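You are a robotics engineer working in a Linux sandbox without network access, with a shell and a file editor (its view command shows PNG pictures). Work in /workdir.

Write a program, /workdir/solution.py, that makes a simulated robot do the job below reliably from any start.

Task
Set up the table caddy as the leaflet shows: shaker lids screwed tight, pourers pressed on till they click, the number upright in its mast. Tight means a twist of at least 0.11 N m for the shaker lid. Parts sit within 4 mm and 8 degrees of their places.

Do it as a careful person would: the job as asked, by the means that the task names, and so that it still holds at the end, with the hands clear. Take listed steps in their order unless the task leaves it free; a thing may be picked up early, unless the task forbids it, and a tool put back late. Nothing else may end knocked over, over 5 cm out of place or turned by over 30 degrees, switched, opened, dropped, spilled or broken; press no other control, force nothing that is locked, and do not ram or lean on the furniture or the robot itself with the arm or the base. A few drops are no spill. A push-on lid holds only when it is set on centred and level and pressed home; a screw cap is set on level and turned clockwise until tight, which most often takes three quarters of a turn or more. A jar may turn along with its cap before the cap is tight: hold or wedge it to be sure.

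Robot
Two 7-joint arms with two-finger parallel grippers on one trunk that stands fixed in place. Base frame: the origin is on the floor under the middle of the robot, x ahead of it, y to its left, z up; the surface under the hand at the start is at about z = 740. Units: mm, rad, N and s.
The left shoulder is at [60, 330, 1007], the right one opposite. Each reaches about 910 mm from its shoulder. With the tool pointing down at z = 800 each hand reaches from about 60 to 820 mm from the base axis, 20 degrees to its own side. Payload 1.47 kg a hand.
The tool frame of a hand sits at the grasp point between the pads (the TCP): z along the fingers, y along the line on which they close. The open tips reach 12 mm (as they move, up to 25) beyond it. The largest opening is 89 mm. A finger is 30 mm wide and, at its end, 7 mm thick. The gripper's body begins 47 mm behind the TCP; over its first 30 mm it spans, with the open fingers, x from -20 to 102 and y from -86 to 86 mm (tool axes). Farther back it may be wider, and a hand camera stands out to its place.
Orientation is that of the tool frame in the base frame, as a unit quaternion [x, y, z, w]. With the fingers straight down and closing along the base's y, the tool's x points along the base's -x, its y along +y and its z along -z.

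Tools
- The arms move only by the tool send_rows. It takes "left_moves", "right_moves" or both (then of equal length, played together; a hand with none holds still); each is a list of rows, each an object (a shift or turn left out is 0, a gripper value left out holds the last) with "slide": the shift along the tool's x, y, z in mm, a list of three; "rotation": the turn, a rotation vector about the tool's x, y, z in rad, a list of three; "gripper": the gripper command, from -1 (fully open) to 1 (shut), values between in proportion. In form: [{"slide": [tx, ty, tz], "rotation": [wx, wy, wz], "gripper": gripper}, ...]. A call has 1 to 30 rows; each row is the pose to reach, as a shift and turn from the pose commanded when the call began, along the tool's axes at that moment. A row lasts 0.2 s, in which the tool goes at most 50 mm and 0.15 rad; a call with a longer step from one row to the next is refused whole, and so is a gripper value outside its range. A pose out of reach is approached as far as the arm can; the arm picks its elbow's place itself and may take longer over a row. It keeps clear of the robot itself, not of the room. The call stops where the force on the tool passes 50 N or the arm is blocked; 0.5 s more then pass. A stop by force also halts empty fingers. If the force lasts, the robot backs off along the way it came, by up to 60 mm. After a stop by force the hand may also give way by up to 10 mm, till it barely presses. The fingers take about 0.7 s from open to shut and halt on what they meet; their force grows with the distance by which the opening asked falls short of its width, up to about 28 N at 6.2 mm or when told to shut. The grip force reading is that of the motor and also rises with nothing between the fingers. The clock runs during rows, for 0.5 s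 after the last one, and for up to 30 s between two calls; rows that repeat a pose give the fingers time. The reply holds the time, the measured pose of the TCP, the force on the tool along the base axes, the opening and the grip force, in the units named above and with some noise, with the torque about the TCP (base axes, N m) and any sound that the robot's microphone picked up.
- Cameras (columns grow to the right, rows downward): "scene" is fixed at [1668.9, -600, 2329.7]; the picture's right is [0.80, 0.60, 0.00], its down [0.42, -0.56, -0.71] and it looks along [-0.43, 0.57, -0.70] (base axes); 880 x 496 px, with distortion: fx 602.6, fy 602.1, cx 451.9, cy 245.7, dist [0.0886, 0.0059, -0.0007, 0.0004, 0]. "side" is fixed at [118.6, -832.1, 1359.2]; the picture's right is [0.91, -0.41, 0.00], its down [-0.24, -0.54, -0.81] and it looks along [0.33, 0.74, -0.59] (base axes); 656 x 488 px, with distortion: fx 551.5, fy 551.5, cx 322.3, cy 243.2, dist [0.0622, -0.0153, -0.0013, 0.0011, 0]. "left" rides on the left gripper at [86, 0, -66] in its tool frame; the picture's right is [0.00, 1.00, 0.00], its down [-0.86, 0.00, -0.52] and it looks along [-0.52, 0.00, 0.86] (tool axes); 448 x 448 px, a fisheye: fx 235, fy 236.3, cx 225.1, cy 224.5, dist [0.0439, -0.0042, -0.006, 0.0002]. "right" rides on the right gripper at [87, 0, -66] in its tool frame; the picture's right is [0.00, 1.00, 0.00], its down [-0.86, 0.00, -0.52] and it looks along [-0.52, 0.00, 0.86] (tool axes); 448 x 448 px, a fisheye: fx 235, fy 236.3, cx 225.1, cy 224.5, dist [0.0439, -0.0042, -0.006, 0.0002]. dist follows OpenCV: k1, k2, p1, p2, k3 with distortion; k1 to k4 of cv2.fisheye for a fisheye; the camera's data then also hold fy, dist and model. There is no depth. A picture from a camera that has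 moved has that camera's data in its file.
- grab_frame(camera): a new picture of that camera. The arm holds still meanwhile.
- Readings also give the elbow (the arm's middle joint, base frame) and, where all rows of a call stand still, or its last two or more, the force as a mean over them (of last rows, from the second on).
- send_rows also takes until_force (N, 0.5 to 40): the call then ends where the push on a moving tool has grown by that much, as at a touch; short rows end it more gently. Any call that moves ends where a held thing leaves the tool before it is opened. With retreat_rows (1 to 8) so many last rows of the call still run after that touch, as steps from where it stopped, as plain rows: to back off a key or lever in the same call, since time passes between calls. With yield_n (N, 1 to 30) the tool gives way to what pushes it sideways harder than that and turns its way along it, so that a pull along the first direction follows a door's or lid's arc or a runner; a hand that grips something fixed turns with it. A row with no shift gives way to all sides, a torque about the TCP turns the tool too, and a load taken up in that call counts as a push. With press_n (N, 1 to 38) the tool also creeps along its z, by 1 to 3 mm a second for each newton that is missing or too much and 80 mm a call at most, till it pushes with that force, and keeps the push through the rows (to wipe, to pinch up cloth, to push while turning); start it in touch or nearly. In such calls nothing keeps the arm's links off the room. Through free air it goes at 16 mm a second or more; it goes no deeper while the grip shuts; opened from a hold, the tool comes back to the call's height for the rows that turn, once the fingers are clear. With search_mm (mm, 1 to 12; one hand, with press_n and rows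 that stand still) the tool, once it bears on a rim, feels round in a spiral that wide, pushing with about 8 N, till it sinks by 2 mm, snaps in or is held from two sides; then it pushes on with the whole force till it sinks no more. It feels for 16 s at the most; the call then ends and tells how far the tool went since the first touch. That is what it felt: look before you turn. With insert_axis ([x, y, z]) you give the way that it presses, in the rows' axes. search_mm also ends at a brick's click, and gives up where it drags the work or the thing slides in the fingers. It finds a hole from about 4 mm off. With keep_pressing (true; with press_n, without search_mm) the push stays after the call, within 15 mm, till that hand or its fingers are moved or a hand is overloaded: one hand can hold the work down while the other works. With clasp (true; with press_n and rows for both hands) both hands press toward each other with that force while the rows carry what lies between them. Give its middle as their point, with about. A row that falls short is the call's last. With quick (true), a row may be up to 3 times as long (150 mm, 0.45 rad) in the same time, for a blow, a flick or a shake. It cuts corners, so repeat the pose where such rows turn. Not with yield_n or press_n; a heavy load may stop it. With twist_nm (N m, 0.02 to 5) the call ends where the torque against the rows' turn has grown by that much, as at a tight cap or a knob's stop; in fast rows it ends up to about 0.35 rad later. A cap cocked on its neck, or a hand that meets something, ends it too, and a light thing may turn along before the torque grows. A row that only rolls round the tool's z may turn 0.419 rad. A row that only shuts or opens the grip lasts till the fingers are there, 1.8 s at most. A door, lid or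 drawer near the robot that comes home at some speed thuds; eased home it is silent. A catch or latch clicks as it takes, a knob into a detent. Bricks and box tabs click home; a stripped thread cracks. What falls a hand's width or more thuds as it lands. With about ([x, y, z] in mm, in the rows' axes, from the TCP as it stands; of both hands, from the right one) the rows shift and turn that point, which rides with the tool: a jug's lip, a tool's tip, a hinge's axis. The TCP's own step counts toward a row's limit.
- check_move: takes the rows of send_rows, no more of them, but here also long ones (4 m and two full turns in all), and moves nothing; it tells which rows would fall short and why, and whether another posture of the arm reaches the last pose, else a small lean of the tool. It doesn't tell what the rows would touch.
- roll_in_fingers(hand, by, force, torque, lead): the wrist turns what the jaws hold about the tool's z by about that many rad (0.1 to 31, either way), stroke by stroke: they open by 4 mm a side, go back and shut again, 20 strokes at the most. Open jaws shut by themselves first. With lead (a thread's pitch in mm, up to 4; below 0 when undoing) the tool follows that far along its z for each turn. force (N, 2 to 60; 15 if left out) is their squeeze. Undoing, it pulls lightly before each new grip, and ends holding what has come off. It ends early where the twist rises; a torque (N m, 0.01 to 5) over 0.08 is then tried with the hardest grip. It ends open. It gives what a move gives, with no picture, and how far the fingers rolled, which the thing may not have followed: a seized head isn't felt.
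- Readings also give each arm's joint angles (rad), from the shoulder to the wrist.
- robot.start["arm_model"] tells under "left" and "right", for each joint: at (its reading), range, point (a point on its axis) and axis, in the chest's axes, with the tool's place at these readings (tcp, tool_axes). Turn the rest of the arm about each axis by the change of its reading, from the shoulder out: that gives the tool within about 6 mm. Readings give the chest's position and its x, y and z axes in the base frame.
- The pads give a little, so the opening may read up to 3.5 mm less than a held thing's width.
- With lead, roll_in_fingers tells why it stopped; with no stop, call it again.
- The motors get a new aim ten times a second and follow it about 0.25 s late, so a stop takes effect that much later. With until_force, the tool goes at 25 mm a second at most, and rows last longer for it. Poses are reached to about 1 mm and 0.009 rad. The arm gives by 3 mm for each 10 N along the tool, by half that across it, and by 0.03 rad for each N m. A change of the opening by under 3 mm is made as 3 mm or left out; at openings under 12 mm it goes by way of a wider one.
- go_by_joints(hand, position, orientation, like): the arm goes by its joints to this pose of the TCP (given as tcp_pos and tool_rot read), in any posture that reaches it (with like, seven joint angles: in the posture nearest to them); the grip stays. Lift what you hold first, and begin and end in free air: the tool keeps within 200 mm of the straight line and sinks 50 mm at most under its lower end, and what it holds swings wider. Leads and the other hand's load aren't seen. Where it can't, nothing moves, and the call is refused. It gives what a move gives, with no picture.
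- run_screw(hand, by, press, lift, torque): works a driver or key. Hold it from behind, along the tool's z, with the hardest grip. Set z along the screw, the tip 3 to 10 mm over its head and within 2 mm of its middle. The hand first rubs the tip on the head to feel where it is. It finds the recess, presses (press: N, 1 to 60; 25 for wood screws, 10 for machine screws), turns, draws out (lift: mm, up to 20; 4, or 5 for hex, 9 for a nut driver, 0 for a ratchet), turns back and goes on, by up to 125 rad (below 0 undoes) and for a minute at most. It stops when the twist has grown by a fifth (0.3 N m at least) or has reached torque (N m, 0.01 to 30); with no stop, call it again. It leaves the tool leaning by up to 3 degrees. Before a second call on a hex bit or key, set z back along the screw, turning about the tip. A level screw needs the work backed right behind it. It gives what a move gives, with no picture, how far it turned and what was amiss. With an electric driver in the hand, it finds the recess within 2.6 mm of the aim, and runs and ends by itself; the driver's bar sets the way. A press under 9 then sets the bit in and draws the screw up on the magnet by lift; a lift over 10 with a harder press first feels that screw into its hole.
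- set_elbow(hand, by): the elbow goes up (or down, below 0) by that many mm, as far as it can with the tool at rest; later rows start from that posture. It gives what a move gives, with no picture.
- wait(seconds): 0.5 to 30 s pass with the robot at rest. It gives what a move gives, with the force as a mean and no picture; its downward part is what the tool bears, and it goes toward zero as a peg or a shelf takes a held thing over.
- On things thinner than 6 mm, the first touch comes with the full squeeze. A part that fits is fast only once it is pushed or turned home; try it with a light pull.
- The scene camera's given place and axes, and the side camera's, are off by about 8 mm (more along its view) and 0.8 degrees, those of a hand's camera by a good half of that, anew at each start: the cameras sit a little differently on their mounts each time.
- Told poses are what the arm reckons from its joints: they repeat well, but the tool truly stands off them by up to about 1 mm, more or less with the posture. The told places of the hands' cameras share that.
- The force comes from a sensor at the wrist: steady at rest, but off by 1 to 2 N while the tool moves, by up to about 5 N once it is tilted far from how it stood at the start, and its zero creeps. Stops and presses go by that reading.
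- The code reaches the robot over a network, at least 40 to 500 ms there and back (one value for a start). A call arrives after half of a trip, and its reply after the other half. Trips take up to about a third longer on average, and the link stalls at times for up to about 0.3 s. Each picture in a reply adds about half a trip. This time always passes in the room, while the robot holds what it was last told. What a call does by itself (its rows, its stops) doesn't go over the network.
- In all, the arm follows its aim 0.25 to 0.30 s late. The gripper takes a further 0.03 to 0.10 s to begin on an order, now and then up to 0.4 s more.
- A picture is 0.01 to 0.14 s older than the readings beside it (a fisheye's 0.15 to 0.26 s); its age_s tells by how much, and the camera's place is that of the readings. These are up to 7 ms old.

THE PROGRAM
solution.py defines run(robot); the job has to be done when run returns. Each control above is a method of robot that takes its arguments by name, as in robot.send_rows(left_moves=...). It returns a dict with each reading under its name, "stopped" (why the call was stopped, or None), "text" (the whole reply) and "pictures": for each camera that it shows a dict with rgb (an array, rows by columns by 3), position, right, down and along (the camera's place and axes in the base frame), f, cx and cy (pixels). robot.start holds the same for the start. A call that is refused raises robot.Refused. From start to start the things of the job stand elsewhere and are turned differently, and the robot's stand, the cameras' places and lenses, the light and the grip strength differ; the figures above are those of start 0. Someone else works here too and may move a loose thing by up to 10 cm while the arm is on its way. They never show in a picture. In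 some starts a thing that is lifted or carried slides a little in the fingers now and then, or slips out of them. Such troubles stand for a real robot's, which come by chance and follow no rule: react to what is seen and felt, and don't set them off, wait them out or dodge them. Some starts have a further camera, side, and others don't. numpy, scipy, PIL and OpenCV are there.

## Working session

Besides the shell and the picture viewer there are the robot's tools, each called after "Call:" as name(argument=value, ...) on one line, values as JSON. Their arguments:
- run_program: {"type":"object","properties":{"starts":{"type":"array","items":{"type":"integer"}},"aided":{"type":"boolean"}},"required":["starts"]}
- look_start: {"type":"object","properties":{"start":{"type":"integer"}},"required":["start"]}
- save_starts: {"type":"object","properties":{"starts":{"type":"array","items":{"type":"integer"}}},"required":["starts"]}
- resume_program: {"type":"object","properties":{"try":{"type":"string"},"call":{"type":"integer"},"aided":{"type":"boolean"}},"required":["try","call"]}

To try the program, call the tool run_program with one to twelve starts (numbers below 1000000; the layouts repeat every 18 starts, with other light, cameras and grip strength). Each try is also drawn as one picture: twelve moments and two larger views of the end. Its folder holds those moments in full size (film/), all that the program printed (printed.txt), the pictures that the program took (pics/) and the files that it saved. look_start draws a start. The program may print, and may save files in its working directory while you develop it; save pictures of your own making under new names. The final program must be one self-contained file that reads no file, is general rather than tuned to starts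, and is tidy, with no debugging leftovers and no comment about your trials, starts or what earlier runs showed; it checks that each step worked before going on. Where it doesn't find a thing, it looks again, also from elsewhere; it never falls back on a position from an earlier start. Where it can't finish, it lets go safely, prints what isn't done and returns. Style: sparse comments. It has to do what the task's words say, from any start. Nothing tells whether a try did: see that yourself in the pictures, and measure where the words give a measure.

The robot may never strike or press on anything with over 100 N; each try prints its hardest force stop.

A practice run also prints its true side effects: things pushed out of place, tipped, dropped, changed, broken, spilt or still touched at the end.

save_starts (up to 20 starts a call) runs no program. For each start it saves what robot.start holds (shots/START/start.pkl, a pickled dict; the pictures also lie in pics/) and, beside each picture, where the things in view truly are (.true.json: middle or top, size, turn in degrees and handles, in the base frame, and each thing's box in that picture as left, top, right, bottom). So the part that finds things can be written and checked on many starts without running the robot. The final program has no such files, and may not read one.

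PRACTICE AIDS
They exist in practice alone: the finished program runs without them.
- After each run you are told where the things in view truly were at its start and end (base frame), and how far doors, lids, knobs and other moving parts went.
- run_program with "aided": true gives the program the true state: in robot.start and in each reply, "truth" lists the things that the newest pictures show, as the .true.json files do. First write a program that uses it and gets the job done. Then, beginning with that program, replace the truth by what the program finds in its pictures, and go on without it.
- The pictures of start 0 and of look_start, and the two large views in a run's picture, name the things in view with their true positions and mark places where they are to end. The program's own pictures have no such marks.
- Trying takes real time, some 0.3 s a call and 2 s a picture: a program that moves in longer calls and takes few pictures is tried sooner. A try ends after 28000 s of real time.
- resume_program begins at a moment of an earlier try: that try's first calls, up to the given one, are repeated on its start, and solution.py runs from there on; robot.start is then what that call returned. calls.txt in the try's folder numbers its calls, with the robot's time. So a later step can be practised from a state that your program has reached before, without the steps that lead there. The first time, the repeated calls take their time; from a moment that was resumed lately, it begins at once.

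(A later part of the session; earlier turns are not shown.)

```bash
cd /workdir; cat src/30_models.py src/35_find.py
```

```text
# ---------------------------------------------------------------- shapes, each as the edges seen from an eye

CADDY_TOP = TABLE + 32
WELLS = {'cheese': (-68, -35), 'chili': (0, -35), 'herbs': (68, -35), 'oil': (-68, 37), 'vinegar': (68, 37)}
SHAKERS, CRUETS = ('cheese', 'chili', 'herbs'), ('oil', 'vinegar')
SOCKET = (0, 37)
# Where a part can sit: on what, and where its foot then is.
SEATS = {**{jar: {'caddy': (*well, 8)} for jar, well in WELLS.items()},
         'lid': dict.fromkeys(SHAKERS, (0, 0, 62)), 'pourer': dict.fromkeys(CRUETS, (0, 0, 94)),
         'mast': {'holder': (-45, 0, 5), 'caddy': (*SOCKET, 8)}, 'card': {'holder': (40, 0, 5), 'mast': (0, 0, 128)}}
CADDY_RIM = np.vstack([oblong(210, 140, 32, step=5), oblong(21, 13, 32, SOCKET)]
                      + [ring(25 if jar in SHAKERS else 22, 32, well, 4) for jar, well in WELLS.items()])
LID_HOLES = [(0, 0)] + [tuple(10.5 * heading(k * PI / 4)[:2]) for k in range(8)]


def facing(edges, eye, side=1):
    return edges[side * np.einsum('ni,ni->n', np.cross(edges[:, 1], UP), eye - edges[:, 0]) > 0]


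def silhouette(corners, eye, step=2.0):
    """Outline of the convex body with these corners."""
    rays = corners - eye
    along = rays.mean(0) / np.linalg.norm(rays.mean(0))
    across = np.linalg.svd(along[None])[2][1:]
    order = cv2.convexHull((rays @ across.T / (rays @ along)[:, None]).astype(np.float32), returnPoints=False)[:, 0]
    return np.vstack([line(a, b, step) for a, b in zip(corners[order], corners[np.roll(order, -1)])])


def round_body(*profile):
    return np.vstack([ring(radius, z)[:, 0] for radius, z in profile])


def block(length, width, low, high):
    return np.array([(a * length / 2, b * width / 2, z) for a in (-1, 1) for b in (-1, 1) for z in (low, high)])


def flanks(profile, eye):
    edges = silhouette(round_body(*profile), eye)
    return edges[np.abs(edges[:, 1, 2]) > 0.3]


def caddy_shape(eye):
    return np.vstack([CADDY_RIM, facing(oblong(210, 140, step=10), eye)])


def jar_shape(eye, filling, radius, low, high):
    """The surface of what is in a jar, and its label."""
    return np.vstack([ring(*filling, step=1.5), facing(ring(radius, low, step=2), eye), facing(ring(radius, high, step=2), eye),
                      flanks([(radius, low), (radius, high)], eye)])


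def shaker_shape(eye):
    return jar_shape(eye, (18.35, 66.5), 24.15, 22, 50)


def cruet_shape(eye):
    shoulder = [facing(ring(21, 71), eye, -1)] if eye[2] > 83 + 2 * np.hypot(*eye[:2]) else []
    return np.vstack([jar_shape(eye, (12.5, 83), 21.15, 33.6, 67.6)] + shoulder)


def lid_shape(eye):
    return np.vstack([ring(2.3, 18.3, hole) for hole in LID_HOLES] + [silhouette(round_body((23.5, 0), (23.5, 13), (22, 16), (15, 18)), eye, 3)])


def pourer_shape(eye):
    return np.vstack([silhouette(round_body((14.8, 0), (14.8, 15.6), (9.3, 19.7)), eye), flanks([(3.2, 24), (2.1, 42)], eye)])


def mast_shape(eye):
    post = silhouette(block(20, 12, 0, 123), eye, 3)
    return np.vstack([silhouette(block(68, 12, 123, 141), eye), post[post[:, 0, 2] < 121]])


def card_shape(eye):
    return silhouette(block(60, 3, 0, 62), eye, 1.5)


def holder_shape(eye):
    return np.vstack([oblong(160, 50, 22, step=4), facing(oblong(160, 50, step=8), eye)])


def standing(z, yaw=0.0):
    return lambda v: (np.array([v[0], v[1], z]), spin(v[2] if len(v) > 2 else yaw))


def lying(values):
    """A pourer on its side: the place of its cap and the way of its spout."""
    spout = heading(values[2])
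    return np.array([values[0], values[1], TABLE + 15]) - 8 * spout, np.stack([-UP, np.cross(spout, -UP), spout], 1)


def leaflet_shape(eye):
    return oblong(420, 300.7, step=8)[..., [0, 2, 1]] + [(0, 0, 150.3), (0, 0, 0)]


def leaning(values):
    """The leaflet's face: the middle of its lower edge and the way it runs."""
    return np.array([*values[:2], TABLE]), spin(values[2]) @ Rotation.from_rotvec([-28.2 * DEG, 0, 0]).as_matrix()


SHAPES = {'caddy': caddy_shape, 'shaker': shaker_shape, 'cruet': cruet_shape, 'lid': lid_shape, 'pourer': pourer_shape,
          'mast': mast_shape, 'card': card_shape, 'holder': holder_shape, 'leaflet': leaflet_shape}
# Upright prisms in a thing's own axes: half length, half width, corner radius, bottom, top.
SOLIDS = {'caddy': [(105, 70, 0, 0, 32)], 'shaker': [(24, 24, 24, 0, 57), (21, 21, 21, 57, 74)],
          'cruet': [(21, 21, 21, 0, 85), (13, 13, 13, 85, 107)], 'lid': [(23.5, 23.5, 23.5, 0, 18)],
          'pourer': [(15, 15, 15, 0, 19), (3, 3, 3, 19, 42)], 'mast': [(10, 6, 0, 0, 123), (34, 6, 0, 123, 141)],
          'card': [(30, 1.5, 0, 0, 62)], 'holder': [(80, 25, 0, 0, 22)], 'leaflet': [(210, 40, 0, -50, 301)],
          'hand': [(90, 90, 90, -20, 300)]}
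WIDTHS = {'shaker': 48, 'cruet': 41.5, 'lid': 46.7, 'pourer': 29.8, 'mast': 12, 'card': 3}
GRIP_HEIGHT = {'shaker': 51, 'cruet': 70, 'lid': 7, 'pourer': 8, 'mast': 130, 'card': 48}


@dataclass(eq=False)
class Thing:
    name: str
    kind: str
    position: np.ndarray
    frame: np.ndarray
    base: object = None
    closed: bool = False

    @property
    def upright(self):
        return self.frame[2, 2] > 0.7

    @property
    def yaw(self):
        way = self.frame[:, 0 if self.upright else 2]
        return np.arctan2(way[1], way[0])

    def point(self, x=0.0, y=0.0, z=0.0):
        return self.position + self.frame @ [x, y, z]

    def distance(self, points):
        local = (points - self.point(y=40 if self.kind == 'leaflet' else 0)) @ self.frame
        x, y, z = np.abs(local[..., 0]), np.abs(local[..., 1]), local[..., 2]
        distances = [beyond(beyond(x - length + radius, y - width + radius) - radius, np.maximum(low - z, z - high))
                     for length, width, radius, low, high in SOLIDS[self.kind]]
        return np.min(distances, 0)


def beyond(a, b):
    return np.sqrt(np.maximum(a, 0) ** 2 + np.maximum(b, 0) ** 2) + np.minimum(np.maximum(a, b), 0)


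# ---------------------------------------------------------------- finding things

def redness(colour):
    return np.log((colour[..., 0] + 0.05) / (colour[..., 1] + 0.05))


def yellowness(colour):
    return np.log((colour[..., 1] + 0.05) / (colour[..., 2] + 0.05))


def black(colour):
    return (colour.max(-1) < 0.45) & (np.abs(redness(colour)) < 0.2)


def showing(views, point):
    return [view for view in views if view.colours(point[None])[1].all()] or views


def nearest_views(views, point, count=5):
    point = np.array(point, float)
    return sorted(showing(views, point), key=lambda view: np.linalg.norm((view.eye - point) * [1, 1, 0.5]))[:count]


def jar_name(views, foot, kind):
    """Tells a jar by the colour of its label, in the pictures that face it best."""
    radius, heights = {'shaker': (24, (26, 29, 43, 46)), 'cruet': (21, (37, 40, 61, 64))}[kind]
    middle = foot + np.mean(heights) * UP

    def size(view):
        return np.hypot(*(view.eye - middle)[:2]) / np.linalg.norm(view.eye - middle) ** 2

    samples = [np.zeros((1, 3))]
    for view in sorted(showing(views, middle), key=size)[-5:]:
        near_side = radius * heading(np.arctan2(*(view.eye - foot)[1::-1]) + np.linspace(-0.7, 0.7, 9))
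        colour, free = view.colours(np.vstack([foot + near_side + z * UP for z in heights]))
        samples.append(colour[free])
    colour = np.median(np.vstack(samples), 0)
    red, yellow, light = redness(colour), yellowness(colour), colour.mean()
    if kind == 'cruet':
        return 'oil' if yellow > 0.6 else 'vinegar' if red > 0.25 and light < 0.42 else None
    return 'chili' if red > 0.4 else 'herbs' if red < -0.16 else 'cheese' if light > 0.36 and yellow < 0.3 else None


def hole_depth(views, found):
    """How much darker a lid's holes are than the metal between them."""
    holes = np.array([(*hole, 18.3) for hole in LID_HOLES])
    around = holes + 4.2 * heading(np.arange(6) * PI / 3)[:, None]
    depths = []
    for view in views:
        colour, free = view.colours(found.position + np.vstack([holes[None], around]) @ found.frame.T)
        shade = np.log(colour.mean(2) + 0.1)
        depths += list((np.percentile(shade[1:], 30, axis=0) - shade[0])[free.all(0)])
    return np.percentile(depths, 35) if len(depths) > 5 else 0.0


def darkness(views, points):
    seen = [black(colour)[free] for colour, free in (view.colours(points) for view in views)]
    return np.hstack(seen).sum() / max(sum(map(len, seen)), 1)


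def fit_lid(views, pose, start, span, hidden=None):
    """Fits a lid whose turn is the last of the values; the score includes the darkness of its holes."""
    fits = [fit(views, lid_shape, pose, [*start, turn * DEG], [*span, 8 * DEG], hidden) for turn in (-15, 0, 15)]
    return max((replace(f, score=f.score + np.clip(hole_depth(views, f) - 0.15, -0.3, 0.15)) for f in fits), key=score_of)


def fit_pourer(views, place, span):
    fits = [fit(views, pourer_shape, lying, [*place, turn * PI / 4], (span, span, PI / 8)) for turn in range(8)]
    flat = fit(views, pourer_shape, lying, max(fits, key=score_of).values, (2, 2, 6 * DEG))
    past_tip = fit(views, lambda eye: flanks([(2.5, 50), (2.5, 75)], eye), lying, flat.values, (1.5, 1.5, DEG))
    flat.score += min(0.25 - past_tip.score, 0)
    best = max(flat, fit(views, pourer_shape, standing(TABLE), place, (span, span)), key=score_of)
    best.score += min(darkness(views, best.position + ring(7, 8)[:, 0] @ best.frame.T) - 0.6, 0)
    return best


def score_of(found):
    return found.score


def best_turn(plan, yaws, score, count=1):
    scores = np.array([score(spin(yaw)) for yaw in yaws])
    return [np.r_[plan.points[cell][:2], yaws[scores[:, cell[0], cell[1]].argmax()]]
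            for cell, _ in plan.peaks(scores.max(0), count, 40)]


def turns_from(before):
    """The yaws to try for a thing; one that was seen before is not turned end for end."""
    return before.yaw + np.arange(-90, 90, 3) * DEG if before else np.arange(0, 360, 3) * DEG


def find_caddy(views, area, before=None):
    plan = Plan(views, CADDY_TOP, *area, 3.0)
    wood = plan.share(lambda c: (redness(c) > 0.12) & (redness(c) < 0.6) & (yellowness(c) > 0))
    yellow = plan.share(lambda c: yellowness(c) > 0.4)
    inside = np.vstack([oblong(210 - 2 * k, 140 - 2 * k)[:, 0] for k in (5, 15, 30)])
    outside, tag = oblong(245, 175)[:, 0], line((-88, 4, 0), (-48, 4, 0))[:, 0]
    return best_turn(plan, turns_from(before), lambda turn: (
        plan.match(CADDY_RIM @ turn.T) + 0.15 * plan.mean(yellow, tag @ turn.T)
        + 0.4 * (plan.mean(wood, inside @ turn.T) - plan.mean(wood, outside @ turn.T))))[0]


def find_holder(views, area, before=None):
    """The holder's x axis runs from the mast to the card."""
    rim, card, head = (Plan(views, TABLE + z, *area) for z in (22, 67, 146))
    dark = head.share(black) * (before is None)
    bar, around = oblong(60, 6, centre=(-45, 0))[:, 0], oblong(96, 40, centre=(-45, 0))[:, 0]
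    places = best_turn(rim, turns_from(before), lambda turn: (
        rim.match(oblong(160, 50) @ turn.T) + 0.5 * card.match(oblong(60, 3, centre=(40, 0)) @ turn.T)
        + 0.5 * (head.mean(dark, bar @ turn.T) - head.mean(dark, around @ turn.T))))
    return fit(nearest_views(views, [*places[0][:2], TABLE]), holder_shape, standing(TABLE), places[0], (6, 6, 4 * DEG))


def find_leaflet(views, area):
    plan = Plan(views, TABLE, *area, 4.0)
    paper = plan.share(lambda c: (yellowness(c) < -0.05) & (c.mean(-1) > 0.55))
    edge, behind, before = (line((-200, y, 0), (200, y, 0)) for y in (0, 20, -20))
    ends = np.vstack([line((x, 10, 0), (x, 40, 0))[:, 0] for x in (-225, 225)])
    places = best_turn(plan, np.arange(-120, -59, 2) * DEG, lambda turn: (
        plan.match(edge @ turn.T) + plan.mean(paper, behind[:, 0] @ turn.T) - plan.mean(paper, before[:, 0] @ turn.T)
        - 0.2 * plan.mean(paper, ends @ turn.T)), 3)
    return max((fit(views, leaflet_shape, leaning, place, (8, 30, 2 * DEG)) for place in places), key=score_of)


def find_loose(views, area, kind, taken):
    """Jars, lids or pourers on the counter as (name, fit), best first; taken tells which places other things fill."""
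    plan = Plan(views, TABLE + (66.4 if kind in ('shaker', 'cruet') else 15), *area)
    if kind == 'cruet':
        score = (plan.match(ring(21.1)) + Plan(views, TABLE + 83, *area).match(ring(12.4))) / 2
    elif kind == 'pourer':
        light = plan.share(lambda c: c.mean(-1) > 0.5)
        score = plan.mean(plan.share(black), round_body((2, 0), (5, 0), (8, 0))) + plan.mean(light, ring(28)[:, 0]) - 1
    else:
        score = plan.match(ring(18.3 if kind == 'shaker' else 22.7))
    found = []
    for cell, strength in plan.peaks(np.where(taken(plan.points), -1, score), 7, 30):
        place, name = plan.points[cell][:2], kind
        near = nearest_views(views, plan.points[cell], 4)
        if kind == 'lid':
            best = fit_lid(near[:3], standing(TABLE), place, (4, 4))
        elif kind == 'pourer':
            best = fit_pourer(near, place, 5)
        else:
            best = fit(near, SHAPES[kind], standing(TABLE), place, (6, 6))
            name = jar_name(views, best.position, kind)
        found.append((name, replace(best, score=0.7 * best.score + 0.3 * strength)))
    return sorted(found, key=lambda entry: -entry[1].score)


def calibrate(views, caddy):
    """One camera's mounting error from its pictures of the caddy, with the caddy's place and each picture's misfit."""
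    mount, pose = np.zeros(6), standing(TABLE)
    for view in views:
        view.correct(mount)
    places = [fit([view], caddy_shape, pose, caddy, (18, 18, 3 * DEG)).values for view in views]
    for within in (3.0, 2.0, 1.5):
        marks = []
        for view, (position, frame) in zip(views, map(pose, places)):
            local = caddy_shape((view.eye - position) @ frame)
            trace = Trace(view, placed(local, position, frame), 6)
            offsets, weights = trace.nearest(within)
            marks.append((local[:, 0], trace.at + offsets[:, None] * trace.normal, trace.normal * np.sqrt(weights)[:, None]))

        def misfits(values):
            position, frame = pose(values[:3])
            for view, (points, pixels, normals) in zip(views, marks):
                view.correct(values[3:])
                yield ((view.project(position + points @ frame.T) - pixels) * normals).sum(1)

        solved = least_squares(lambda v: np.hstack([*misfits(v), v[3:] / [8, 8, 8, 1.4, 1.4, 1.4]]),
                               np.r_[caddy, mount], loss='soft_l1', f_scale=0.2, x_scale=[1, 1, 0.01] + [1] * 6).x
        caddy, mount = solved[:3], solved[3:]
        left_over = [np.sqrt((m ** 2).sum() / max((mark[2] ** 2).sum(), 1)) for m, mark in zip(misfits(solved), marks)]
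        places = [caddy] * len(views)
    return mount, caddy, left_over
```

```bash
cd /workdir; cat src/40_hand.py src/50_scene.py
```

```text
# ---------------------------------------------------------------- an arm with its gripper

def gripper_balls(opening):
    """Centres and radii of balls that cover the gripper, in tool axes."""
    finger = ([(x, 3.7, z, 4) for x in (-11, 0, 11) for z in (-4, -11)] + [(x, 6.5, z, 7) for x in (-8, 8) for z in (-19, -30)]
              + [(x, 12, -42, 12) for x in (-4, 4)] + [(0, 26, -62, 17)])
    body = ([(0, y, -64, 21) for y in (-30, 0, 30)] + [(0, y, -100, 38) for y in (-22, 22)]
            + [(0, 0, z, 46) for z in (-135, -172, -210, -247)] + [(-42, 0, -118, 26)]
            + [(84, y, -66, 21) for y in (-10, 10)] + [(72, 0, -95, 22), (52, 0, -125, 26)])
    return np.array([(x, side * (opening / 2 + y), fingertip(opening) + z, radius)
                     for x, y, z, radius in finger for side in (-1, 1)] + body)


def load_balls(kind, hold):
    """Points that cover a held thing, as balls in tool axes."""
    points = np.vstack([oblong(2 * length, 2 * width, z, step=12)[:, 0] if radius == 0 else ring(radius, z, step=12)[:, 0]
                        for length, width, radius, low, high in SOLIDS[kind] for z in (low, (low + high) / 2)])
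    return np.c_[hold[0] + points @ hold[1].T, np.zeros(len(points))]


def unit(vectors):
    return vectors / (np.linalg.norm(vectors, axis=-1, keepdims=True) + 1e-9)


def dot(a, b):
    return (a * b).sum(-1)


def between(start, end, step=40.0, turn=0.13):
    """Evenly spaced poses after start, up to end."""
    start, end = np.asarray(start, float), np.asarray(end, float)
    count = int(max(np.linalg.norm(end[:3] - start[:3]) / step, np.linalg.norm(end[3:] - start[3:]) / turn)) + 1
    return list(np.linspace(start, end, count + 1)[1:])


class Hand:
    def __init__(self, robot, name):
        self.robot, self.name, self.reply = robot, name, robot.start
        self.side = 1 if name == 'left' else -1
        self.shoulder = np.array(robot.start['chest position']) + [60, 330 * self.side, 0]
        self.mount, self.tint = np.zeros(6), None
        self.held, self.hold, self.picked = None, None, None
        self.aim, self.clicks = (self.tcp, self.tool), 0

    def reading(self, key):
        return np.array(self.reply[f'{self.name}_{key}'], float)

    @property
    def tcp(self):
        return self.reading('tcp_pos')

    @property
    def tool(self):
        return Rotation.from_quat(self.reading('tool_rot')).as_matrix()

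    @property
    def opening(self):
        return float(np.clip(self.reading('grip_width'), 0, OPEN))

    @property
    def force(self):
        return self.reading('mean force' if f'{self.name}_mean force' in self.reply else 'ft_force')

    @property
    def wrench(self):
        return np.r_[self.force, self.reading('wrist_torque')]

    @property
    def pose(self):
        return np.r_[self.tcp, angles_of(self.tool)[:2]]

    @property
    def roll(self):
        return self.side * self.reading('joint angles')[6]

    def rows(self, poses):
        origin, tool = self.aim
        rows, last = [], np.zeros(3)
        for pose in poses:
            turn = Rotation.from_matrix(tool.T @ tool_of(pose)).as_rotvec()
            last = min(turn, turn - 2 * PI * unit(turn), key=lambda vector: np.linalg.norm(vector - last))
            rows.append({'slide': ((pose[:3] - origin) @ tool).tolist(), 'rotation': last.tolist()})
        return rows

    def call(self, rows, **options):
        """Plays rows; returns why they were stopped, if they were."""
        self.reply = self.robot.send_rows(**{f'{self.name}_moves': rows}, **options)
        stopped = self.reply['stopped'] or ''
        if stopped or 'press_n' in options or any('out of reach' in key for key in self.reply):
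            self.aim = self.tcp, self.tool
        elif 'slide' in rows[-1]:
            origin, tool = self.aim
            self.aim = origin + tool @ rows[-1]['slide'], tool @ Rotation.from_rotvec(rows[-1]['rotation']).as_matrix()
        self.clicks += 'snap' in str(self.reply.get('heard'))
        if self.held:
            thing = self.held
            thing.position, thing.frame = self.tcp + self.tool @ self.hold[0], self.tool @ self.hold[1]
            if 'left the tool' in stopped:
                self.reply = self.robot.wait(seconds=1)
            if self.opening < 1:
                self.held = None
                raise Trouble(f'the {thing.name} slipped out of the hand')
        return stopped

    def follow(self, poses, **options):
        for first in range(0, len(poses), 20):
            part = list(poses[first:first + 20])
            stopped = self.call(self.rows(part + part[-1:] * 2), **options)
            if stopped:
                return stopped
            if np.linalg.norm(self.aim[0] - part[-1][:3]) > 8 or np.abs(self.aim[1] - tool_of(part[-1])).max() > 0.08:
                return 'out of reach'
        return None

    def near(self, pose):
        """The present pose, with its yaw counted from the side of this one."""
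        here = self.pose
        here[3] = pose[3] + wrap(here[3] - pose[3])
        return here

    def line_to(self, pose, step=30.0, **options):
        return self.follow(between(self.near(pose), pose, step), **options)

    def move(self, pose, step=30.0, **options):
        stopped = self.line_to(pose, step, **options)
        if stopped:
            raise Trouble(f'the {self.name} hand was stopped: {stopped}')

    def grip(self, opening):
        self.call([{'gripper': 1 - 2 * opening / OPEN}])
        if abs(self.opening - opening) > 2:
            self.call([{}] * 2)

    def search(self):
        """Feels round for the hole on whose rim the held thing stands."""
        self.call([{}] * 3, press_n=6, search_mm=4, insert_axis=(-UP @ self.tool).tolist())

    def look(self):
        if np.linalg.norm(self.aim[0] - self.tcp) > 1.2:
            self.aim = self.tcp, self.tool
        view = View(self.robot.grab_frame(camera=self.name)['pictures'][self.name], self.tcp, self.tool, self.opening, self.mount)
        view.balance(np.median(unit(view.counter_colours()), 0) if self.tint is None else self.tint)
        return view

    def calibrate(self, views, caddy):
        tint = np.median(unit(np.vstack([view.counter_colours() for view in views])), 0)
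        for view in views:
            view.balance(tint)
        mount, caddy, misfits = calibrate(views, caddy)
        if max(misfits) > 0.7:
            raise Trouble('the pictures of the caddy do not agree')
        self.mount, self.tint = mount, tint
        return caddy

    def can_follow(self, poses):
        try:
            return 'fall short' not in self.robot.check_move(**{f'{self.name}_moves': self.rows(poses)})['text']
        except self.robot.Refused:
            return False

    def posture(self, poses):
        """Spare reach, bend of the wrist, roll of the last joint and balls along the forearm, with the elbow up."""
        tool = tool_of(poses)
        along = tool[..., 2]
        flange = poses[..., :3] - 247 * along - self.shoulder
        outward = unit(flange - dot(flange, along)[..., None] * along)
        wrist = flange - 76 * outward
        stretch = np.linalg.norm(wrist, axis=-1)
        corner = np.arccos(np.clip((stretch ** 2 + 351.2 ** 2 - 297.7 ** 2) / (2 * 351.2 * stretch), -1, 1))
        bend = np.arctan2(-dot(wrist, along), dot(wrist, outward)) + 77.25 * DEG - corner
        roll = np.arctan2(dot(outward, tool[..., 1]), dot(outward, tool[..., 0]))
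        back = unit(-wrist)
        forearm = np.cos(corner)[..., None] * back + np.sin(corner)[..., None] * unit(UP - back[..., 2:] * back)
        return 649 - stretch, bend, roll, self.shoulder + wrist[..., None, :] + forearm[..., None, :] * [[0], [70], [140]]

    def strain(self, poses):
        """How awkward poses are for the arm; infinite where they are out of its reach."""
        spare, bend, roll, _ = self.posture(poses)
        cost = (3 * np.exp(-np.maximum(spare, 0) / 25) + 6 * np.maximum(0.65 - bend, 0) + 3 * np.maximum(bend - 2.1, 0)
                + 1.5 * np.maximum(np.abs(roll) - 1.6, 0) ** 2 + np.maximum(spare - 420, 0) / 25)
        return np.where((spare > 6) & (bend > 0.25) & (bend < 2.7) & (np.abs(roll) < 2.8), cost, np.inf)

    def gaps(self, poses, things, opening, load=None):
        """For each pose, how far the hand and its load stay from each thing and, last, from the counter."""
        balls = gripper_balls(opening) if load is None else np.vstack([gripper_balls(opening), load])
        centres = poses[..., None, :3] + np.einsum('...ij,nj->...ni', tool_of(poses), balls[:, :3])
        centres = np.concatenate([centres, self.posture(poses)[3]], -2).astype(np.float32)
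        radii = np.r_[balls[:, 3], 55, 55, 55]
        return np.stack([(thing.distance(centres) - radii).min(-1) for thing in things]
                        + [(centres[..., 2] - radii).min(-1) - TABLE], -1)

    def routes(self, start, goal, things, opening, load, margin, roll=None):
        """Ways from start to goal that rise over all things in between, the best first."""
        found = []
        roll = self.posture(start)[2] if roll is None else roll
        for turn, level in product((0, -2 * PI, 2 * PI), (False, True)):
            end = np.r_[goal[:3], start[3] + wrap(goal[3] - start[3]) + turn, goal[4]]
            stops = [start, end]
            if level:
                stops[1:1] = [np.r_[0.8 * a[:3] + 0.2 * b[:3], a[3], 0] for a, b in ((start, end), (end, start))]
            straight = np.array([start] + [pose for a, b in zip(stops, stops[1:]) for pose in between(a, b, 28)])
            share = np.linspace(0, 1, len(straight))
            for pull in (0, 70, 150, 240):
                path = straight - np.outer(np.sin(PI * share) * pull, [1, 0, 0, 0, 0])
                rolls = np.unwrap(self.posture(path)[2])
                rolls += roll + wrap(rolls[0] - roll) - rolls[0]
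                if np.abs(rolls).max() > max(2.9, abs(rolls[0]) + 0.05) or path[:, 0].min() < min(start[0], goal[0], 280) - 1:
                    continue
                lifts = np.arange(0, 300, 12.0)
                tight = self.gaps(path[:, None] + np.outer(lifts, [0, 0, 1, 0, 0]), things, opening, load).min(-1) < margin
                floor = path[:, 2] + np.where(tight, lifts + 12, 0).max(1)
                floor = (floor - 14 * np.maximum(np.abs(share - share[:, None]) * (len(share) - 1) - 1, 0)).max(1)
                path[:, 2] = np.minimum(np.maximum.accumulate(floor), np.maximum.accumulate(floor[::-1])[::-1])
                spare, bend, _, _ = self.posture(path)
                if not tight[:, -1].any() and spare.min() > 0 and bend.min() > min(0.15, bend[0] - 0.02):
                    strain = 60 * np.exp(-spare.min() / 20) + 60 * max(0.4 - bend.min(), 0)
                    found.append((path[:, 2].mean() + 0.25 * pull + 20 * level + strain, path))
                    if path[:, 2].max() < max(start[2], goal[2]) + 60 and spare.min() > 30 and bend.min() > 0.4:
                        break
        return [path for _, path in sorted(found, key=lambda entry: entry[0])]

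    def travel(self, goal, things):
        """Goes to a pose: straight up, across above everything on the way, and straight down."""
        load = load_balls(self.held.kind, self.hold) if self.held else None
        for margin in 32 if self.held else 40, 22, 12:
            for path in self.routes(self.pose, goal, things, self.opening, load, margin, self.roll):
                if not self.can_follow(sparse(path) + [goal]):
                    continue
                if path[0, 2] > self.tcp[2] + 4:
                    self.move(path[0])
                stopped = self.follow([pose for a, b in zip(path, path[1:]) for pose in between(a, b, 45, 0.135)])
                if stopped:
                    raise Trouble(f'the {self.name} hand was stopped: {stopped}')
                if path[-1, 2] > goal[2] + 1:
                    self.move(goal, 30 if path[-1, 2] > goal[2] + 150 else 5, until_force=12)
                return
        raise Trouble(f'the {self.name} hand has no way there')


def sparse(path, count=10):
    return list(path[np.unique(np.linspace(0, len(path) - 1, count).round().astype(int))])


# ---------------------------------------------------------------- what stands where

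COUNTER = ((190, -700), (980, 480))
PARTS = {'shaker': SHAKERS, 'cruet': CRUETS, 'mast': ['mast'], 'card': ['card'], 'lid': ['lid'] * 3, 'pourer': ['pourer'] * 2}
SURE = {'caddy': 0.5, 'holder': 0.33, 'shaker': 0.36, 'cruet': 0.36, 'lid': 0.4, 'pourer': 0.42, 'mast': 0.36, 'card': 0.36}
SEATED = 0.3


class Scene:
    def __init__(self):
        self.things = []
        self.counter = None

    def get(self, name):
        return next((thing for thing in self.things if thing.name == name), None)

    def loose(self, kind):
        return [thing for thing in self.things if thing.kind == kind and thing.base is None]

    def on(self, base):
        return [thing for thing in self.things if thing.base is base]

    def but(self, *these):
        return [thing for thing in self.things if thing not in these]

    def shift(self, thing, position, frame):
        """Moves a thing along with all that rests in it."""
        turn = frame @ thing.frame.T
        for other in self.on(thing):
            self.shift(other, position + turn @ (other.position - thing.position), turn @ other.frame)
        thing.position, thing.frame = position, frame

    def taken(self, *but):
        def test(points):
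            low = points * [1, 1, 0] + (TABLE + 10) * UP
            return np.min([thing.distance(low) for thing in self.but(*but)], 0) < 8
        return test

    def hidden(self, thing):
        """A test for the points of a thing that others cover in a picture."""
        def test(points, view):
            rays = points[:, None] + unit(view.eye - points)[:, None] * np.arange(8, 190, 4.0)[:, None]
            covered = np.zeros(len(points), bool)
            for other in self.but(thing):
                if other.distance(rays[::6, ::4]).min() < 30:
                    covered |= (other.distance(rays) < 1.5).any(1)
            return covered
        return test

    def track(self, thing, views, span, yaw=0.0, start=None):
        """Fits a thing near where it is taken to be; span gives the shifts and turns allowed, in level axes with this yaw."""
        ways, basis, start = np.flatnonzero(span), spin(yaw), start or thing
        pivot = start.position + start.frame[:, 2] * GRIP_HEIGHT.get(thing.kind, 0)

        def pose(values):
            six = np.zeros(6)
            six[ways] = values
            turn = Rotation.from_rotvec(basis @ six[3:]).as_matrix()
            return pivot + basis @ six[:3] + turn @ (start.position - pivot), turn @ start.frame

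        span = (np.array(span) * [1, 1, 1, DEG, DEG, DEG])[ways]
        if thing.kind == 'lid' and ways[-1] == 5:
            return fit_lid(views, pose, np.zeros(len(ways) - 1), span[:-1], self.hidden(thing))
        return fit(views, SHAPES[thing.kind], pose, np.zeros(len(ways)), span, self.hidden(thing))

    def measure(self, thing, views, reach=12):
        turn = {'shaker': 0, 'cruet': 0, 'caddy': 4, 'holder': 4, 'pourer': 12}.get(thing.kind, 6)
        found = self.track(thing, views, (reach, reach, 0, 0, 0, turn))
        if found.score < SURE[thing.kind] or found.seen < 0.15:
            raise Lost(thing)
        self.shift(thing, found.position, found.frame)

    def still_there(self, thing, view):
        try:
            self.measure(thing, [view])
        except Lost:
            return False
        return True

    def sight(self, thing, view):
        """Where a thing appears in this very picture; its height is left free so that the camera's errors drop out."""
        self.measure(thing, [view], 5)
        found = self.track(thing, [view], (1.5, 1.5, 2, 0.5, 0.5, 0.5) if thing.kind == 'caddy' else (1.5, 1.5, 2, 0, 0, 0))
        return replace(thing, position=found.position, frame=found.frame)

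    def measure_held(self, hand, view):
        """Finds how the held thing has slid in the fingers; a long slide or a tilt has to fit clearly better."""
        thing, yaw, fits = hand.held, hand.pose[3], []
        in_depth = abs(unit(thing.position - view.eye)[2]) > 0.4
        for drop, tip in product((0, 14, 26), (0, 8)):
            start = replace(thing, position=thing.position - drop * UP)
            rough = self.track(thing, [view], (6 * in_depth, 0, 8, 0, tip, 0), yaw, start)
            found = self.track(thing, [view], (1.5 * in_depth, 2 * in_depth, 1.5, 0, tip / 4, 0), yaw, rough)
            fits.append(replace(found, score=found.score - 0.06 * bool(tip) - 0.04 * bool(drop)))
        found = max(fits, key=score_of)
        if found.score < SURE[thing.kind] - 0.06:
            raise Trouble(f'the {thing.name} is not seen well in the hand')
        thing.position, thing.frame = found.position, found.frame
        hand.hold = (thing.position - hand.tcp) @ hand.tool, hand.tool.T @ thing.frame

    def put(self, name, found):
        if not self.get(name):
            self.things.append(Thing(name, name, found.position, found.frame))
        self.shift(self.get(name), found.position, found.frame)

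    def shown(self, thing, views):
        """How well the pictures show a thing in its seat."""
        near = nearest_views(views, thing.point(z=GRIP_HEIGHT[thing.kind]), 4)
        turn = 0 if thing.kind in ('shaker', 'cruet', 'pourer') else 4
        return self.track(thing, near, (4, 4, 4 * (thing.kind == 'lid'), 0, 0, turn)).score

    def look_in_seats(self, name, kind, views):
        """Whether a part sits in one of the seats for it that are taken to be empty."""
        options = []
        for base, foot in SEATS[name].items():
            base = self.get(base)
            if base and name not in [thing.name for thing in self.on(base)]:
                thing = Thing(name, kind, base.point(*foot), base.frame, base)
                options.append((self.shown(thing, views), thing))
        score, thing = max(options, key=lambda option: option[0], default=(0, None))
        self.things += [thing] * int(score > SEATED)
        return score > SEATED

    def take_stock(self, views, caddy):
        """Finds all things anew; returns the names of those not found."""
        self.things = [thing for thing in self.things if thing.base or thing.kind not in PARTS]
        self.put('caddy', caddy)
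        self.put('leaflet', find_leaflet(views, ((480, -400), (1000, 450))))
        self.put('holder', find_holder(views, COUNTER, self.get('holder')))
        for thing in sorted(self.things, key=lambda thing: -thing.position[2]):
            if thing.base and not thing.base.closed and not self.on(thing) and self.shown(thing, views) < SEATED:
                self.things.remove(thing)
        missing = []
        for kind, names in PARTS.items():
            names = list(names)
            for thing in self.things:
                if thing.kind == kind:
                    names.remove(thing.name)
            if names and kind not in ('mast', 'card'):
                for name, found in find_loose(views, COUNTER, kind, self.taken()):
                    if name in names and found.score > 0.33:
                        names.remove(name)
                        self.things.append(Thing(name, kind, found.position, found.frame))
            missing += [name for name in names if not self.look_in_seats(name, kind, views)]
        return missing

    def free_spots(self, thing, near):
        """Places between the things as they first stood, and so on the counter: roomy ones, spread out, near a point."""
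        spots = np.array([(x, y, TABLE) for x in range(250, 800, 35) for y in range(-500, 300, 35)
                          if cv2.pointPolygonTest(self.counter, (x, y), True) > 10], float)
        room = np.min([other.distance(spots + 12 * UP) for other in self.but(thing)], 0)
        chosen = []
        for index in np.argsort(np.linalg.norm(spots - near, axis=1) / 8 - np.minimum(room, 100)):
            if room[index] > 42 and len(chosen) < 12 and all(np.linalg.norm(spots[index] - spot) > 60 for spot in chosen):
                chosen.append(spots[index])
        return chosen
```

```bash
cd /workdir; cat src/60_plan.py src/70_moves.py
```

```text
# ---------------------------------------------------------------- choosing hand and grasp

YAWS = np.arange(-180, 180, 10) * DEG
LEANS = np.array([0, 8, 16, 24, 32, -8, -16]) * DEG
JAWS = {'shaker': 66, 'cruet': 60, 'lid': 64, 'pourer': 50, 'mast': 36, 'card': 28}
HOVER = {'shaker': 55, 'cruet': 70, 'lid': 45, 'pourer': 50, 'mast': 45, 'card': 45}


@dataclass
class Goal:
    """Where a thing is to go: the place of its foot in a base's axes (or on the counter), and how it may be turned."""
    foot: np.ndarray
    base: object = None
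    turns: tuple = ()
    up: np.ndarray = field(default_factory=UP.copy)
    rise: float = 15.0
    back: float = 0.0
    sweep: int = 0

    @property
    def place(self):
        return self.base.point(*self.foot) if self.base else self.foot

    def yaws(self, hold):
        """The hand's yaws that give the thing one of its turns."""
        if not self.turns:
            return YAWS
        way = axes(0.0, self.lean(hold)) @ hold[1][:, 0 if self.up[2] > 0.7 else 2]
        return np.array(self.turns) + (self.base.yaw if self.base else 0) - np.arctan2(way[1], way[0])

    def lean(self, hold):
        up = hold[1] @ self.up
        return np.arctan2(up[0], -up[2])

    def pose(self, hold, yaw):
        yaw, lean = np.broadcast_arrays(yaw, self.lean(hold))
        return np.concatenate([self.place - axes(yaw, lean) @ hold[0], yaw[..., None], lean[..., None]], -1)

    def lookout(self, pose):
        """From where the hand sees both its load and the goal."""
        return np.concatenate([pose[..., :3] + (self.rise + self.back / 2) * UP - self.back * heading(pose[..., 3]), pose[..., 3:]], -1)


def grasp(thing, yaw, lean):
    """The tool's pose for gripping a thing; for low things the fingers' lower corners just clear the counter."""
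    point = thing.point(z=GRIP_HEIGHT[thing.kind])
    across, along = 0.0, {'shaker': 4, 'cruet': 4, 'mast': 9, 'card': 13}.get(thing.kind)
    if along is None:
        across = -7 * np.clip(lean / (25 * DEG), -1, 1)
        room = point[2] - TABLE - 1.5 - (15 - abs(across)) * abs(np.sin(lean))
        along = fingertip(WIDTHS[thing.kind]) - room / np.cos(lean)
    yaw, lean = np.broadcast_arrays(yaw, lean)
    return np.concatenate([point - axes(yaw, lean) @ [across, 0, along], yaw[..., None], lean[..., None]], -1)


def pressing(pourer, yaw, lean):
    """The tool's pose with the lowest edge of the fingertips across the top of a pourer's cap."""
    yaw, lean, edge = *np.broadcast_arrays(yaw, lean), [-15 * np.sign(lean), 0, fingertip(13)]
    return np.concatenate([pourer.point(z=19.7) - axes(yaw, lean) @ edge, yaw[..., None], lean[..., None]], -1)


def hold_of(thing, pose):
    tool = tool_of(pose)
    return (thing.position - pose[:3]) @ tool, tool.T @ thing.frame


def crowding(gaps):
    things, counter = gaps[..., :-1], gaps[..., -1]
    return np.where((things.min(-1) > 2.5) & (counter > 0), 8 * np.exp(-np.maximum(things, 0) / 6).sum(-1), np.inf)


def pick_costs(hand, poses, kind, things):
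    levels = poses[:, None] + np.outer([0, 25, HOVER[kind] + 25], [0, 0, 1, 0, 0])
    return (hand.strain(levels).max(1) + crowding(hand.gaps(levels, things, JAWS[kind])).max(1)
            + np.abs(poses[:, 4]) * (1 if kind == 'pourer' else 3))


def set_costs(hand, kind, hold, goal, things):
    """Cost of each of the goal's yaws; with a sweep, of turning on clockwise from it by so many steps."""
    poses = goal.pose(hold, goal.yaws(hold))
    levels = np.stack([poses, raised(poses, 25), raised(poses, goal.rise + 25), goal.lookout(poses)], 1)
    others = [thing for thing in things if thing is not goal.base or thing.kind in ('caddy', 'holder')]
    costs = hand.strain(levels).max(1) + crowding(hand.gaps(levels, others, WIDTHS[kind] + 13)).max(1)
    if goal.sweep:
        rolls = hand.posture(poses)[2]
        costs = np.where(np.abs(rolls - np.roll(rolls, goal.sweep)) < PI, np.max([np.roll(costs, k) for k in range(goal.sweep + 1)], 0), np.inf)
    return costs


def grasp_ways(thing, standing_up):
    """Leans and yaws at which a thing may be gripped."""
    if not thing.upright and standing_up:
        return [(lean * DEG, np.array([thing.yaw + PI])) for lean in (48, 55, 62)]
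    if thing.upright and thing.kind not in ('mast', 'card'):
        return [(lean, YAWS) for lean in LEANS]
    return [(lean, np.array([thing.yaw + turn])) for lean in np.r_[LEANS, -24 * DEG] for turn in (0, PI)]


@dataclass
class Move:
    cost: float
    thing: Thing
    hand: Hand
    yaw: float
    lean: float
    set_yaw: float


def moves(hands, thing, goal, things):
    """All ways of taking a thing to a goal with one grasp, the best first."""
    found = []
    for hand in hands:
        for lean, yaws in grasp_ways(thing, goal.up[2] > 0.7):
            poses = grasp(thing, yaws, lean)
            picks = pick_costs(hand, poses, thing.kind, things)
            if np.isfinite(picks).any():
                hold = hold_of(thing, poses[0])
                ends = goal.yaws(hold)
                costs = picks[:, None] + set_costs(hand, thing.kind, hold, goal, things) + 0.2 * np.abs(wrap(yaws[:, None] - ends))
                for pick in np.argsort(costs.min(1))[:9:4]:
                    found.append(Move(costs[pick].min(), thing, hand, yaws[pick], lean, ends[costs[pick].argmin()]))
    return sorted((move for move in found if np.isfinite(move.cost)), key=lambda move: move.cost)


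# ---------------------------------------------------------------- looking, fetching and bringing

class Worker:
    def __init__(self, robot):
        self.hands = [Hand(robot, 'left'), Hand(robot, 'right')]
        self.scene = Scene()

    def obstacles(self, hand, *but):
        other = self.hands[hand is self.hands[0]]
        return self.scene.but(hand.held, *but) + [Thing('hand', 'hand', other.tcp, np.eye(3))]

    def go(self, hand, pose):
        hand.travel(np.array(pose, float), self.obstacles(hand))

    def park(self, hand):
        rest = np.array([310, 450 * hand.side, 1050, 50 * DEG * hand.side, 0])
        if np.linalg.norm(hand.tcp - rest[:3]) > 30:
            self.go(hand, rest)

    def use(self, hand):
        self.park(self.hands[hand is self.hands[0]])

    def survey(self, attempt):
        """Looks over the counter with both hands, calibrates their cameras on the caddy and finds all things."""
        scout, before = self.hands[0], self.scene.get('caddy')
        self.use(scout)
        self.go(scout, (520, 0, 1060, 0, 10 * DEG))
        scout.grip(OPEN)
        caddy = find_caddy([scout.look()], COUNTER, before)
        x, y = np.clip(caddy[:2], (430, -100), (640, 100))
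        views, vary = [], (attempt + 1) % 3 - 1
        for hand in self.hands:
            self.use(hand)
            hand.grip(OPEN)
            side, out, seen = hand.side, 40 - 40 * hand.side, []
            for ahead, aside, z, yaw, lean in (
                    (-70, y * side, 985, 0, 10), (-40, 60, 1030, -30, 15), (-40, 130 + out, 1000, -100, 10),
                    (-30, 250 + out, 1030, 0, 20), (-40, 220 + out, 1000, 80, 10), (-80, 280 + out, 1010, 135, 0)):
                yaw = (yaw - 15 * abs(vary)) * side
                self.go(hand, (x + ahead - 30 * abs(vary), (aside + 45 * vary) * side, z, yaw * DEG, lean * DEG))
                seen.append(hand.look())
            if hand.tint is None:
                caddy = hand.calibrate(seen, caddy)
            views += seen
        caddy = fit(views, caddy_shape, standing(TABLE), find_caddy(views, COUNTER, before), (6, 6, 3 * DEG))
        missing = self.scene.take_stock(views, caddy)
        if missing:
            raise Trouble('not found: ' + ', '.join(missing))
        if self.scene.counter is None:
            places = [thing.position[:2] for thing in self.scene.things if thing.kind != 'leaflet']
            self.scene.counter = cv2.convexHull(np.float32(places))

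    def follow_caddy(self, hand):
        """Finds the caddy again after it was moved, without putting the load down."""
        caddy, views = self.scene.get('caddy'), []
        hand.line_to(raised(hand.pose, 100), 20)
        for aside in -50, 50:
            self.go(hand, (min(caddy.position[0] - 50, 520), caddy.position[1] + aside, 1000, 0, 10 * DEG))
            views.append(hand.look())
        found = fit(views, caddy_shape, standing(TABLE), find_caddy(views, COUNTER, caddy), (6, 6, 3 * DEG))
        if found.score < SURE['caddy']:
            raise Lost(caddy)
        self.scene.put('caddy', found)

    def works(self, move, goal):
        """Whether the arm has a way for the whole of a move."""
        hand, thing = move.hand, move.thing
        pick = grasp(thing, move.yaw, move.lean)
        hover, hold = raised(pick, HOVER[thing.kind]), hold_of(thing, pick)
        end = goal.pose(hold, move.set_yaw)
        there = hand.routes(hand.pose, hover, self.obstacles(hand), JAWS[thing.kind], None, 22, hand.roll)
        on = hand.routes(hover, goal.lookout(end), self.obstacles(hand, thing), WIDTHS[thing.kind], load_balls(thing.kind, hold), 14)
        return bool(there and on) and hand.can_follow(sparse(there[0]) + [pick] + sparse(on[0]) + [end])

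    def choose(self, things, goal, limit=np.inf):
        found = [move for thing in things for move in moves(self.hands, thing, goal, self.scene.but(thing)) if move.cost < limit]
        for move in sorted(found, key=lambda move: move.cost)[:12]:
            self.use(move.hand)
            if self.works(move, goal):
                return move
        return None

    def stopovers(self, thing, goal):
        """Places on the counter from which a thing can be taken to its goal, as goals, the best first."""
        spots = self.scene.free_spots(thing, goal.place)
        options = []
        for spot in spots:
            for yaw in [thing.yaw] if thing.upright else np.arange(0, 360, 40) * DEG:
                turn = spin(yaw - thing.yaw)
                grip = thing.point(z=GRIP_HEIGHT[thing.kind])
                there = replace(thing, position=spot + turn @ (thing.position - [*grip[:2], TABLE]), frame=turn @ thing.frame)
                onward = moves(self.hands, there, goal, self.scene.but(thing))
                if onward:
                    stop = Goal(there.position, turns=() if thing.upright else (yaw,), up=thing.frame[2])
                    options.append((onward[0].cost + np.linalg.norm(spot[:2] - grip[:2]) / 200, stop))
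        return [stop for _, stop in sorted(options, key=lambda option: option[0])]

    def fetch(self, things, goal):
        """Picks up one of these things so that it can go to the goal, laying it elsewhere first if need be."""
        for hand in self.hands:
            if hand.held in things:
                self.scene.measure_held(hand, hand.look())
                return Move(0, hand.held, hand, *hand.pose[3:], hand.pose[3])
        move = self.choose(things, goal, 7)
        for thing in [] if move else things:
            if thing.kind not in ('mast', 'card'):
                for stop in self.stopovers(thing, goal)[:8]:
                    first = self.choose([thing], stop, 9)
                    if first:
                        self.take(first)
                        self.put_down(first.hand, stop, first.set_yaw)
                        move = self.choose([thing], goal)
                        break
            if move:
                break
        move = move or self.choose(things, goal)
        if not move:
            raise Trouble(f'no grasp takes the {things[0].name} to its place')
        self.take(move)
        return move

    def take(self, move):
        self.seize(move)
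        move.thing.base = None
        move.hand.move(raised(move.hand.pose, 28), 12)

    def seize(self, move):
        hand, thing, kind = move.hand, move.thing, move.thing.kind
        offset = 0.0 if thing.upright and kind not in ('mast', 'card') else 1.0
        yaw = move.yaw - offset * thing.yaw

        def pose():
            return grasp(thing, yaw + offset * thing.yaw, move.lean)

        hand.grip(JAWS[kind])
        self.go(hand, raised(pose(), HOVER[kind]))
        view = hand.look()
        if thing.base:
            self.scene.measure(thing.base.base or thing.base, [view])
        self.scene.measure(thing, [view], 4 if thing.base else 12)
        hand.move(raised(pose(), HOVER[kind] - 12))
        if hand.line_to(pose(), 5, until_force=8) and hand.tcp[2] > pose()[2] + 2.5:
            hand.move(raised(hand.pose, HOVER[kind]))
            raise Lost(thing)
        self.scene.measure(thing, [hand.look()], 5)
        hand.call([{'gripper': 1}])
        if not -3.8 < hand.opening - WIDTHS[kind] < 2 or hand.opening < 1:
            hand.grip(JAWS[kind])
            hand.move(raised(hand.pose, HOVER[kind]))
            raise Lost(thing)
        position, frame = hold_of(thing, hand.pose)
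        grip = position + GRIP_HEIGHT[kind] * frame[:, 2]
        if kind in ('mast', 'card') or not thing.upright:
            axis = frame[:, 0 if thing.upright else 2]
            frame = Rotation.align_vectors([axis * [1, 0, 1]], [axis])[0].as_matrix() @ frame
        hand.held, hand.picked = thing, hand.pose
        hand.hold = grip * [1, 0, 1] - GRIP_HEIGHT[kind] * frame[:, 2], frame

    def bring(self, hand, goal, yaw):
        """Carries the held thing to just above its goal; returns the goal as it was seen and the tool's pose at it."""
        kind = hand.held.kind
        for _ in range(5):
            yaws = goal.yaws(hand.hold)
            costs = set_costs(hand, kind, hand.hold, goal, self.obstacles(hand)) + np.abs(wrap(yaws - yaw))
            if not np.isfinite(costs).any():
                raise Trouble(f'the {hand.held.name} cannot be set down as it is held')
            yaw = yaws[costs.argmin()]
            planned = goal.pose(hand.hold, yaw)
            self.go(hand, goal.lookout(planned))
            view = hand.look()
            self.scene.measure_held(hand, view)
            if goal.base and not self.scene.still_there(self.scene.get('caddy'), view):
                self.follow_caddy(hand)
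                continue
            seen = replace(goal, base=self.scene.sight(goal.base, view)) if goal.base else goal
            yaws = seen.yaws(hand.hold)
            pose = seen.pose(hand.hold, yaws[np.abs(wrap(yaws - yaw)).argmin()])
            if np.linalg.norm(pose[:3] - planned[:3]) < 8:
                hand.move(raised(pose, goal.rise), 15)
                return seen, pose
        raise Trouble(f'the place for the {hand.held.name} does not keep still')

    def let_go(self, hand, base):
        thing, hand.held = hand.held, None
        thing.base = base
        hand.follow([hand.pose])
        hand.grip(WIDTHS[thing.kind] + 14)
        hand.move(raised(hand.pose, HOVER[thing.kind]), 15)
        return thing

    def put_down(self, hand, goal, yaw):
        _, pose = self.bring(hand, goal, yaw)
        hand.line_to(raised(pose, -4), 2, until_force=3)
        thing = self.let_go(hand, None)
        grip = thing.point(z=GRIP_HEIGHT[thing.kind])
        thing.position, thing.frame = (standing(TABLE) if thing.upright else lying)([*grip[:2], thing.yaw])
        self.scene.measure(thing, [hand.look()])

    def put_back(self, hand):
        """Sets the held thing down where it was picked up, by feel."""
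        self.use(hand)
        self.go(hand, raised(hand.picked, 50))
        hand.line_to(raised(hand.picked, -3), 3, until_force=3)
        if hand.held.kind in ('mast', 'card') and hand.tcp[2] > hand.picked[2] + 8:
            hand.search()
        self.let_go(hand, None)
```

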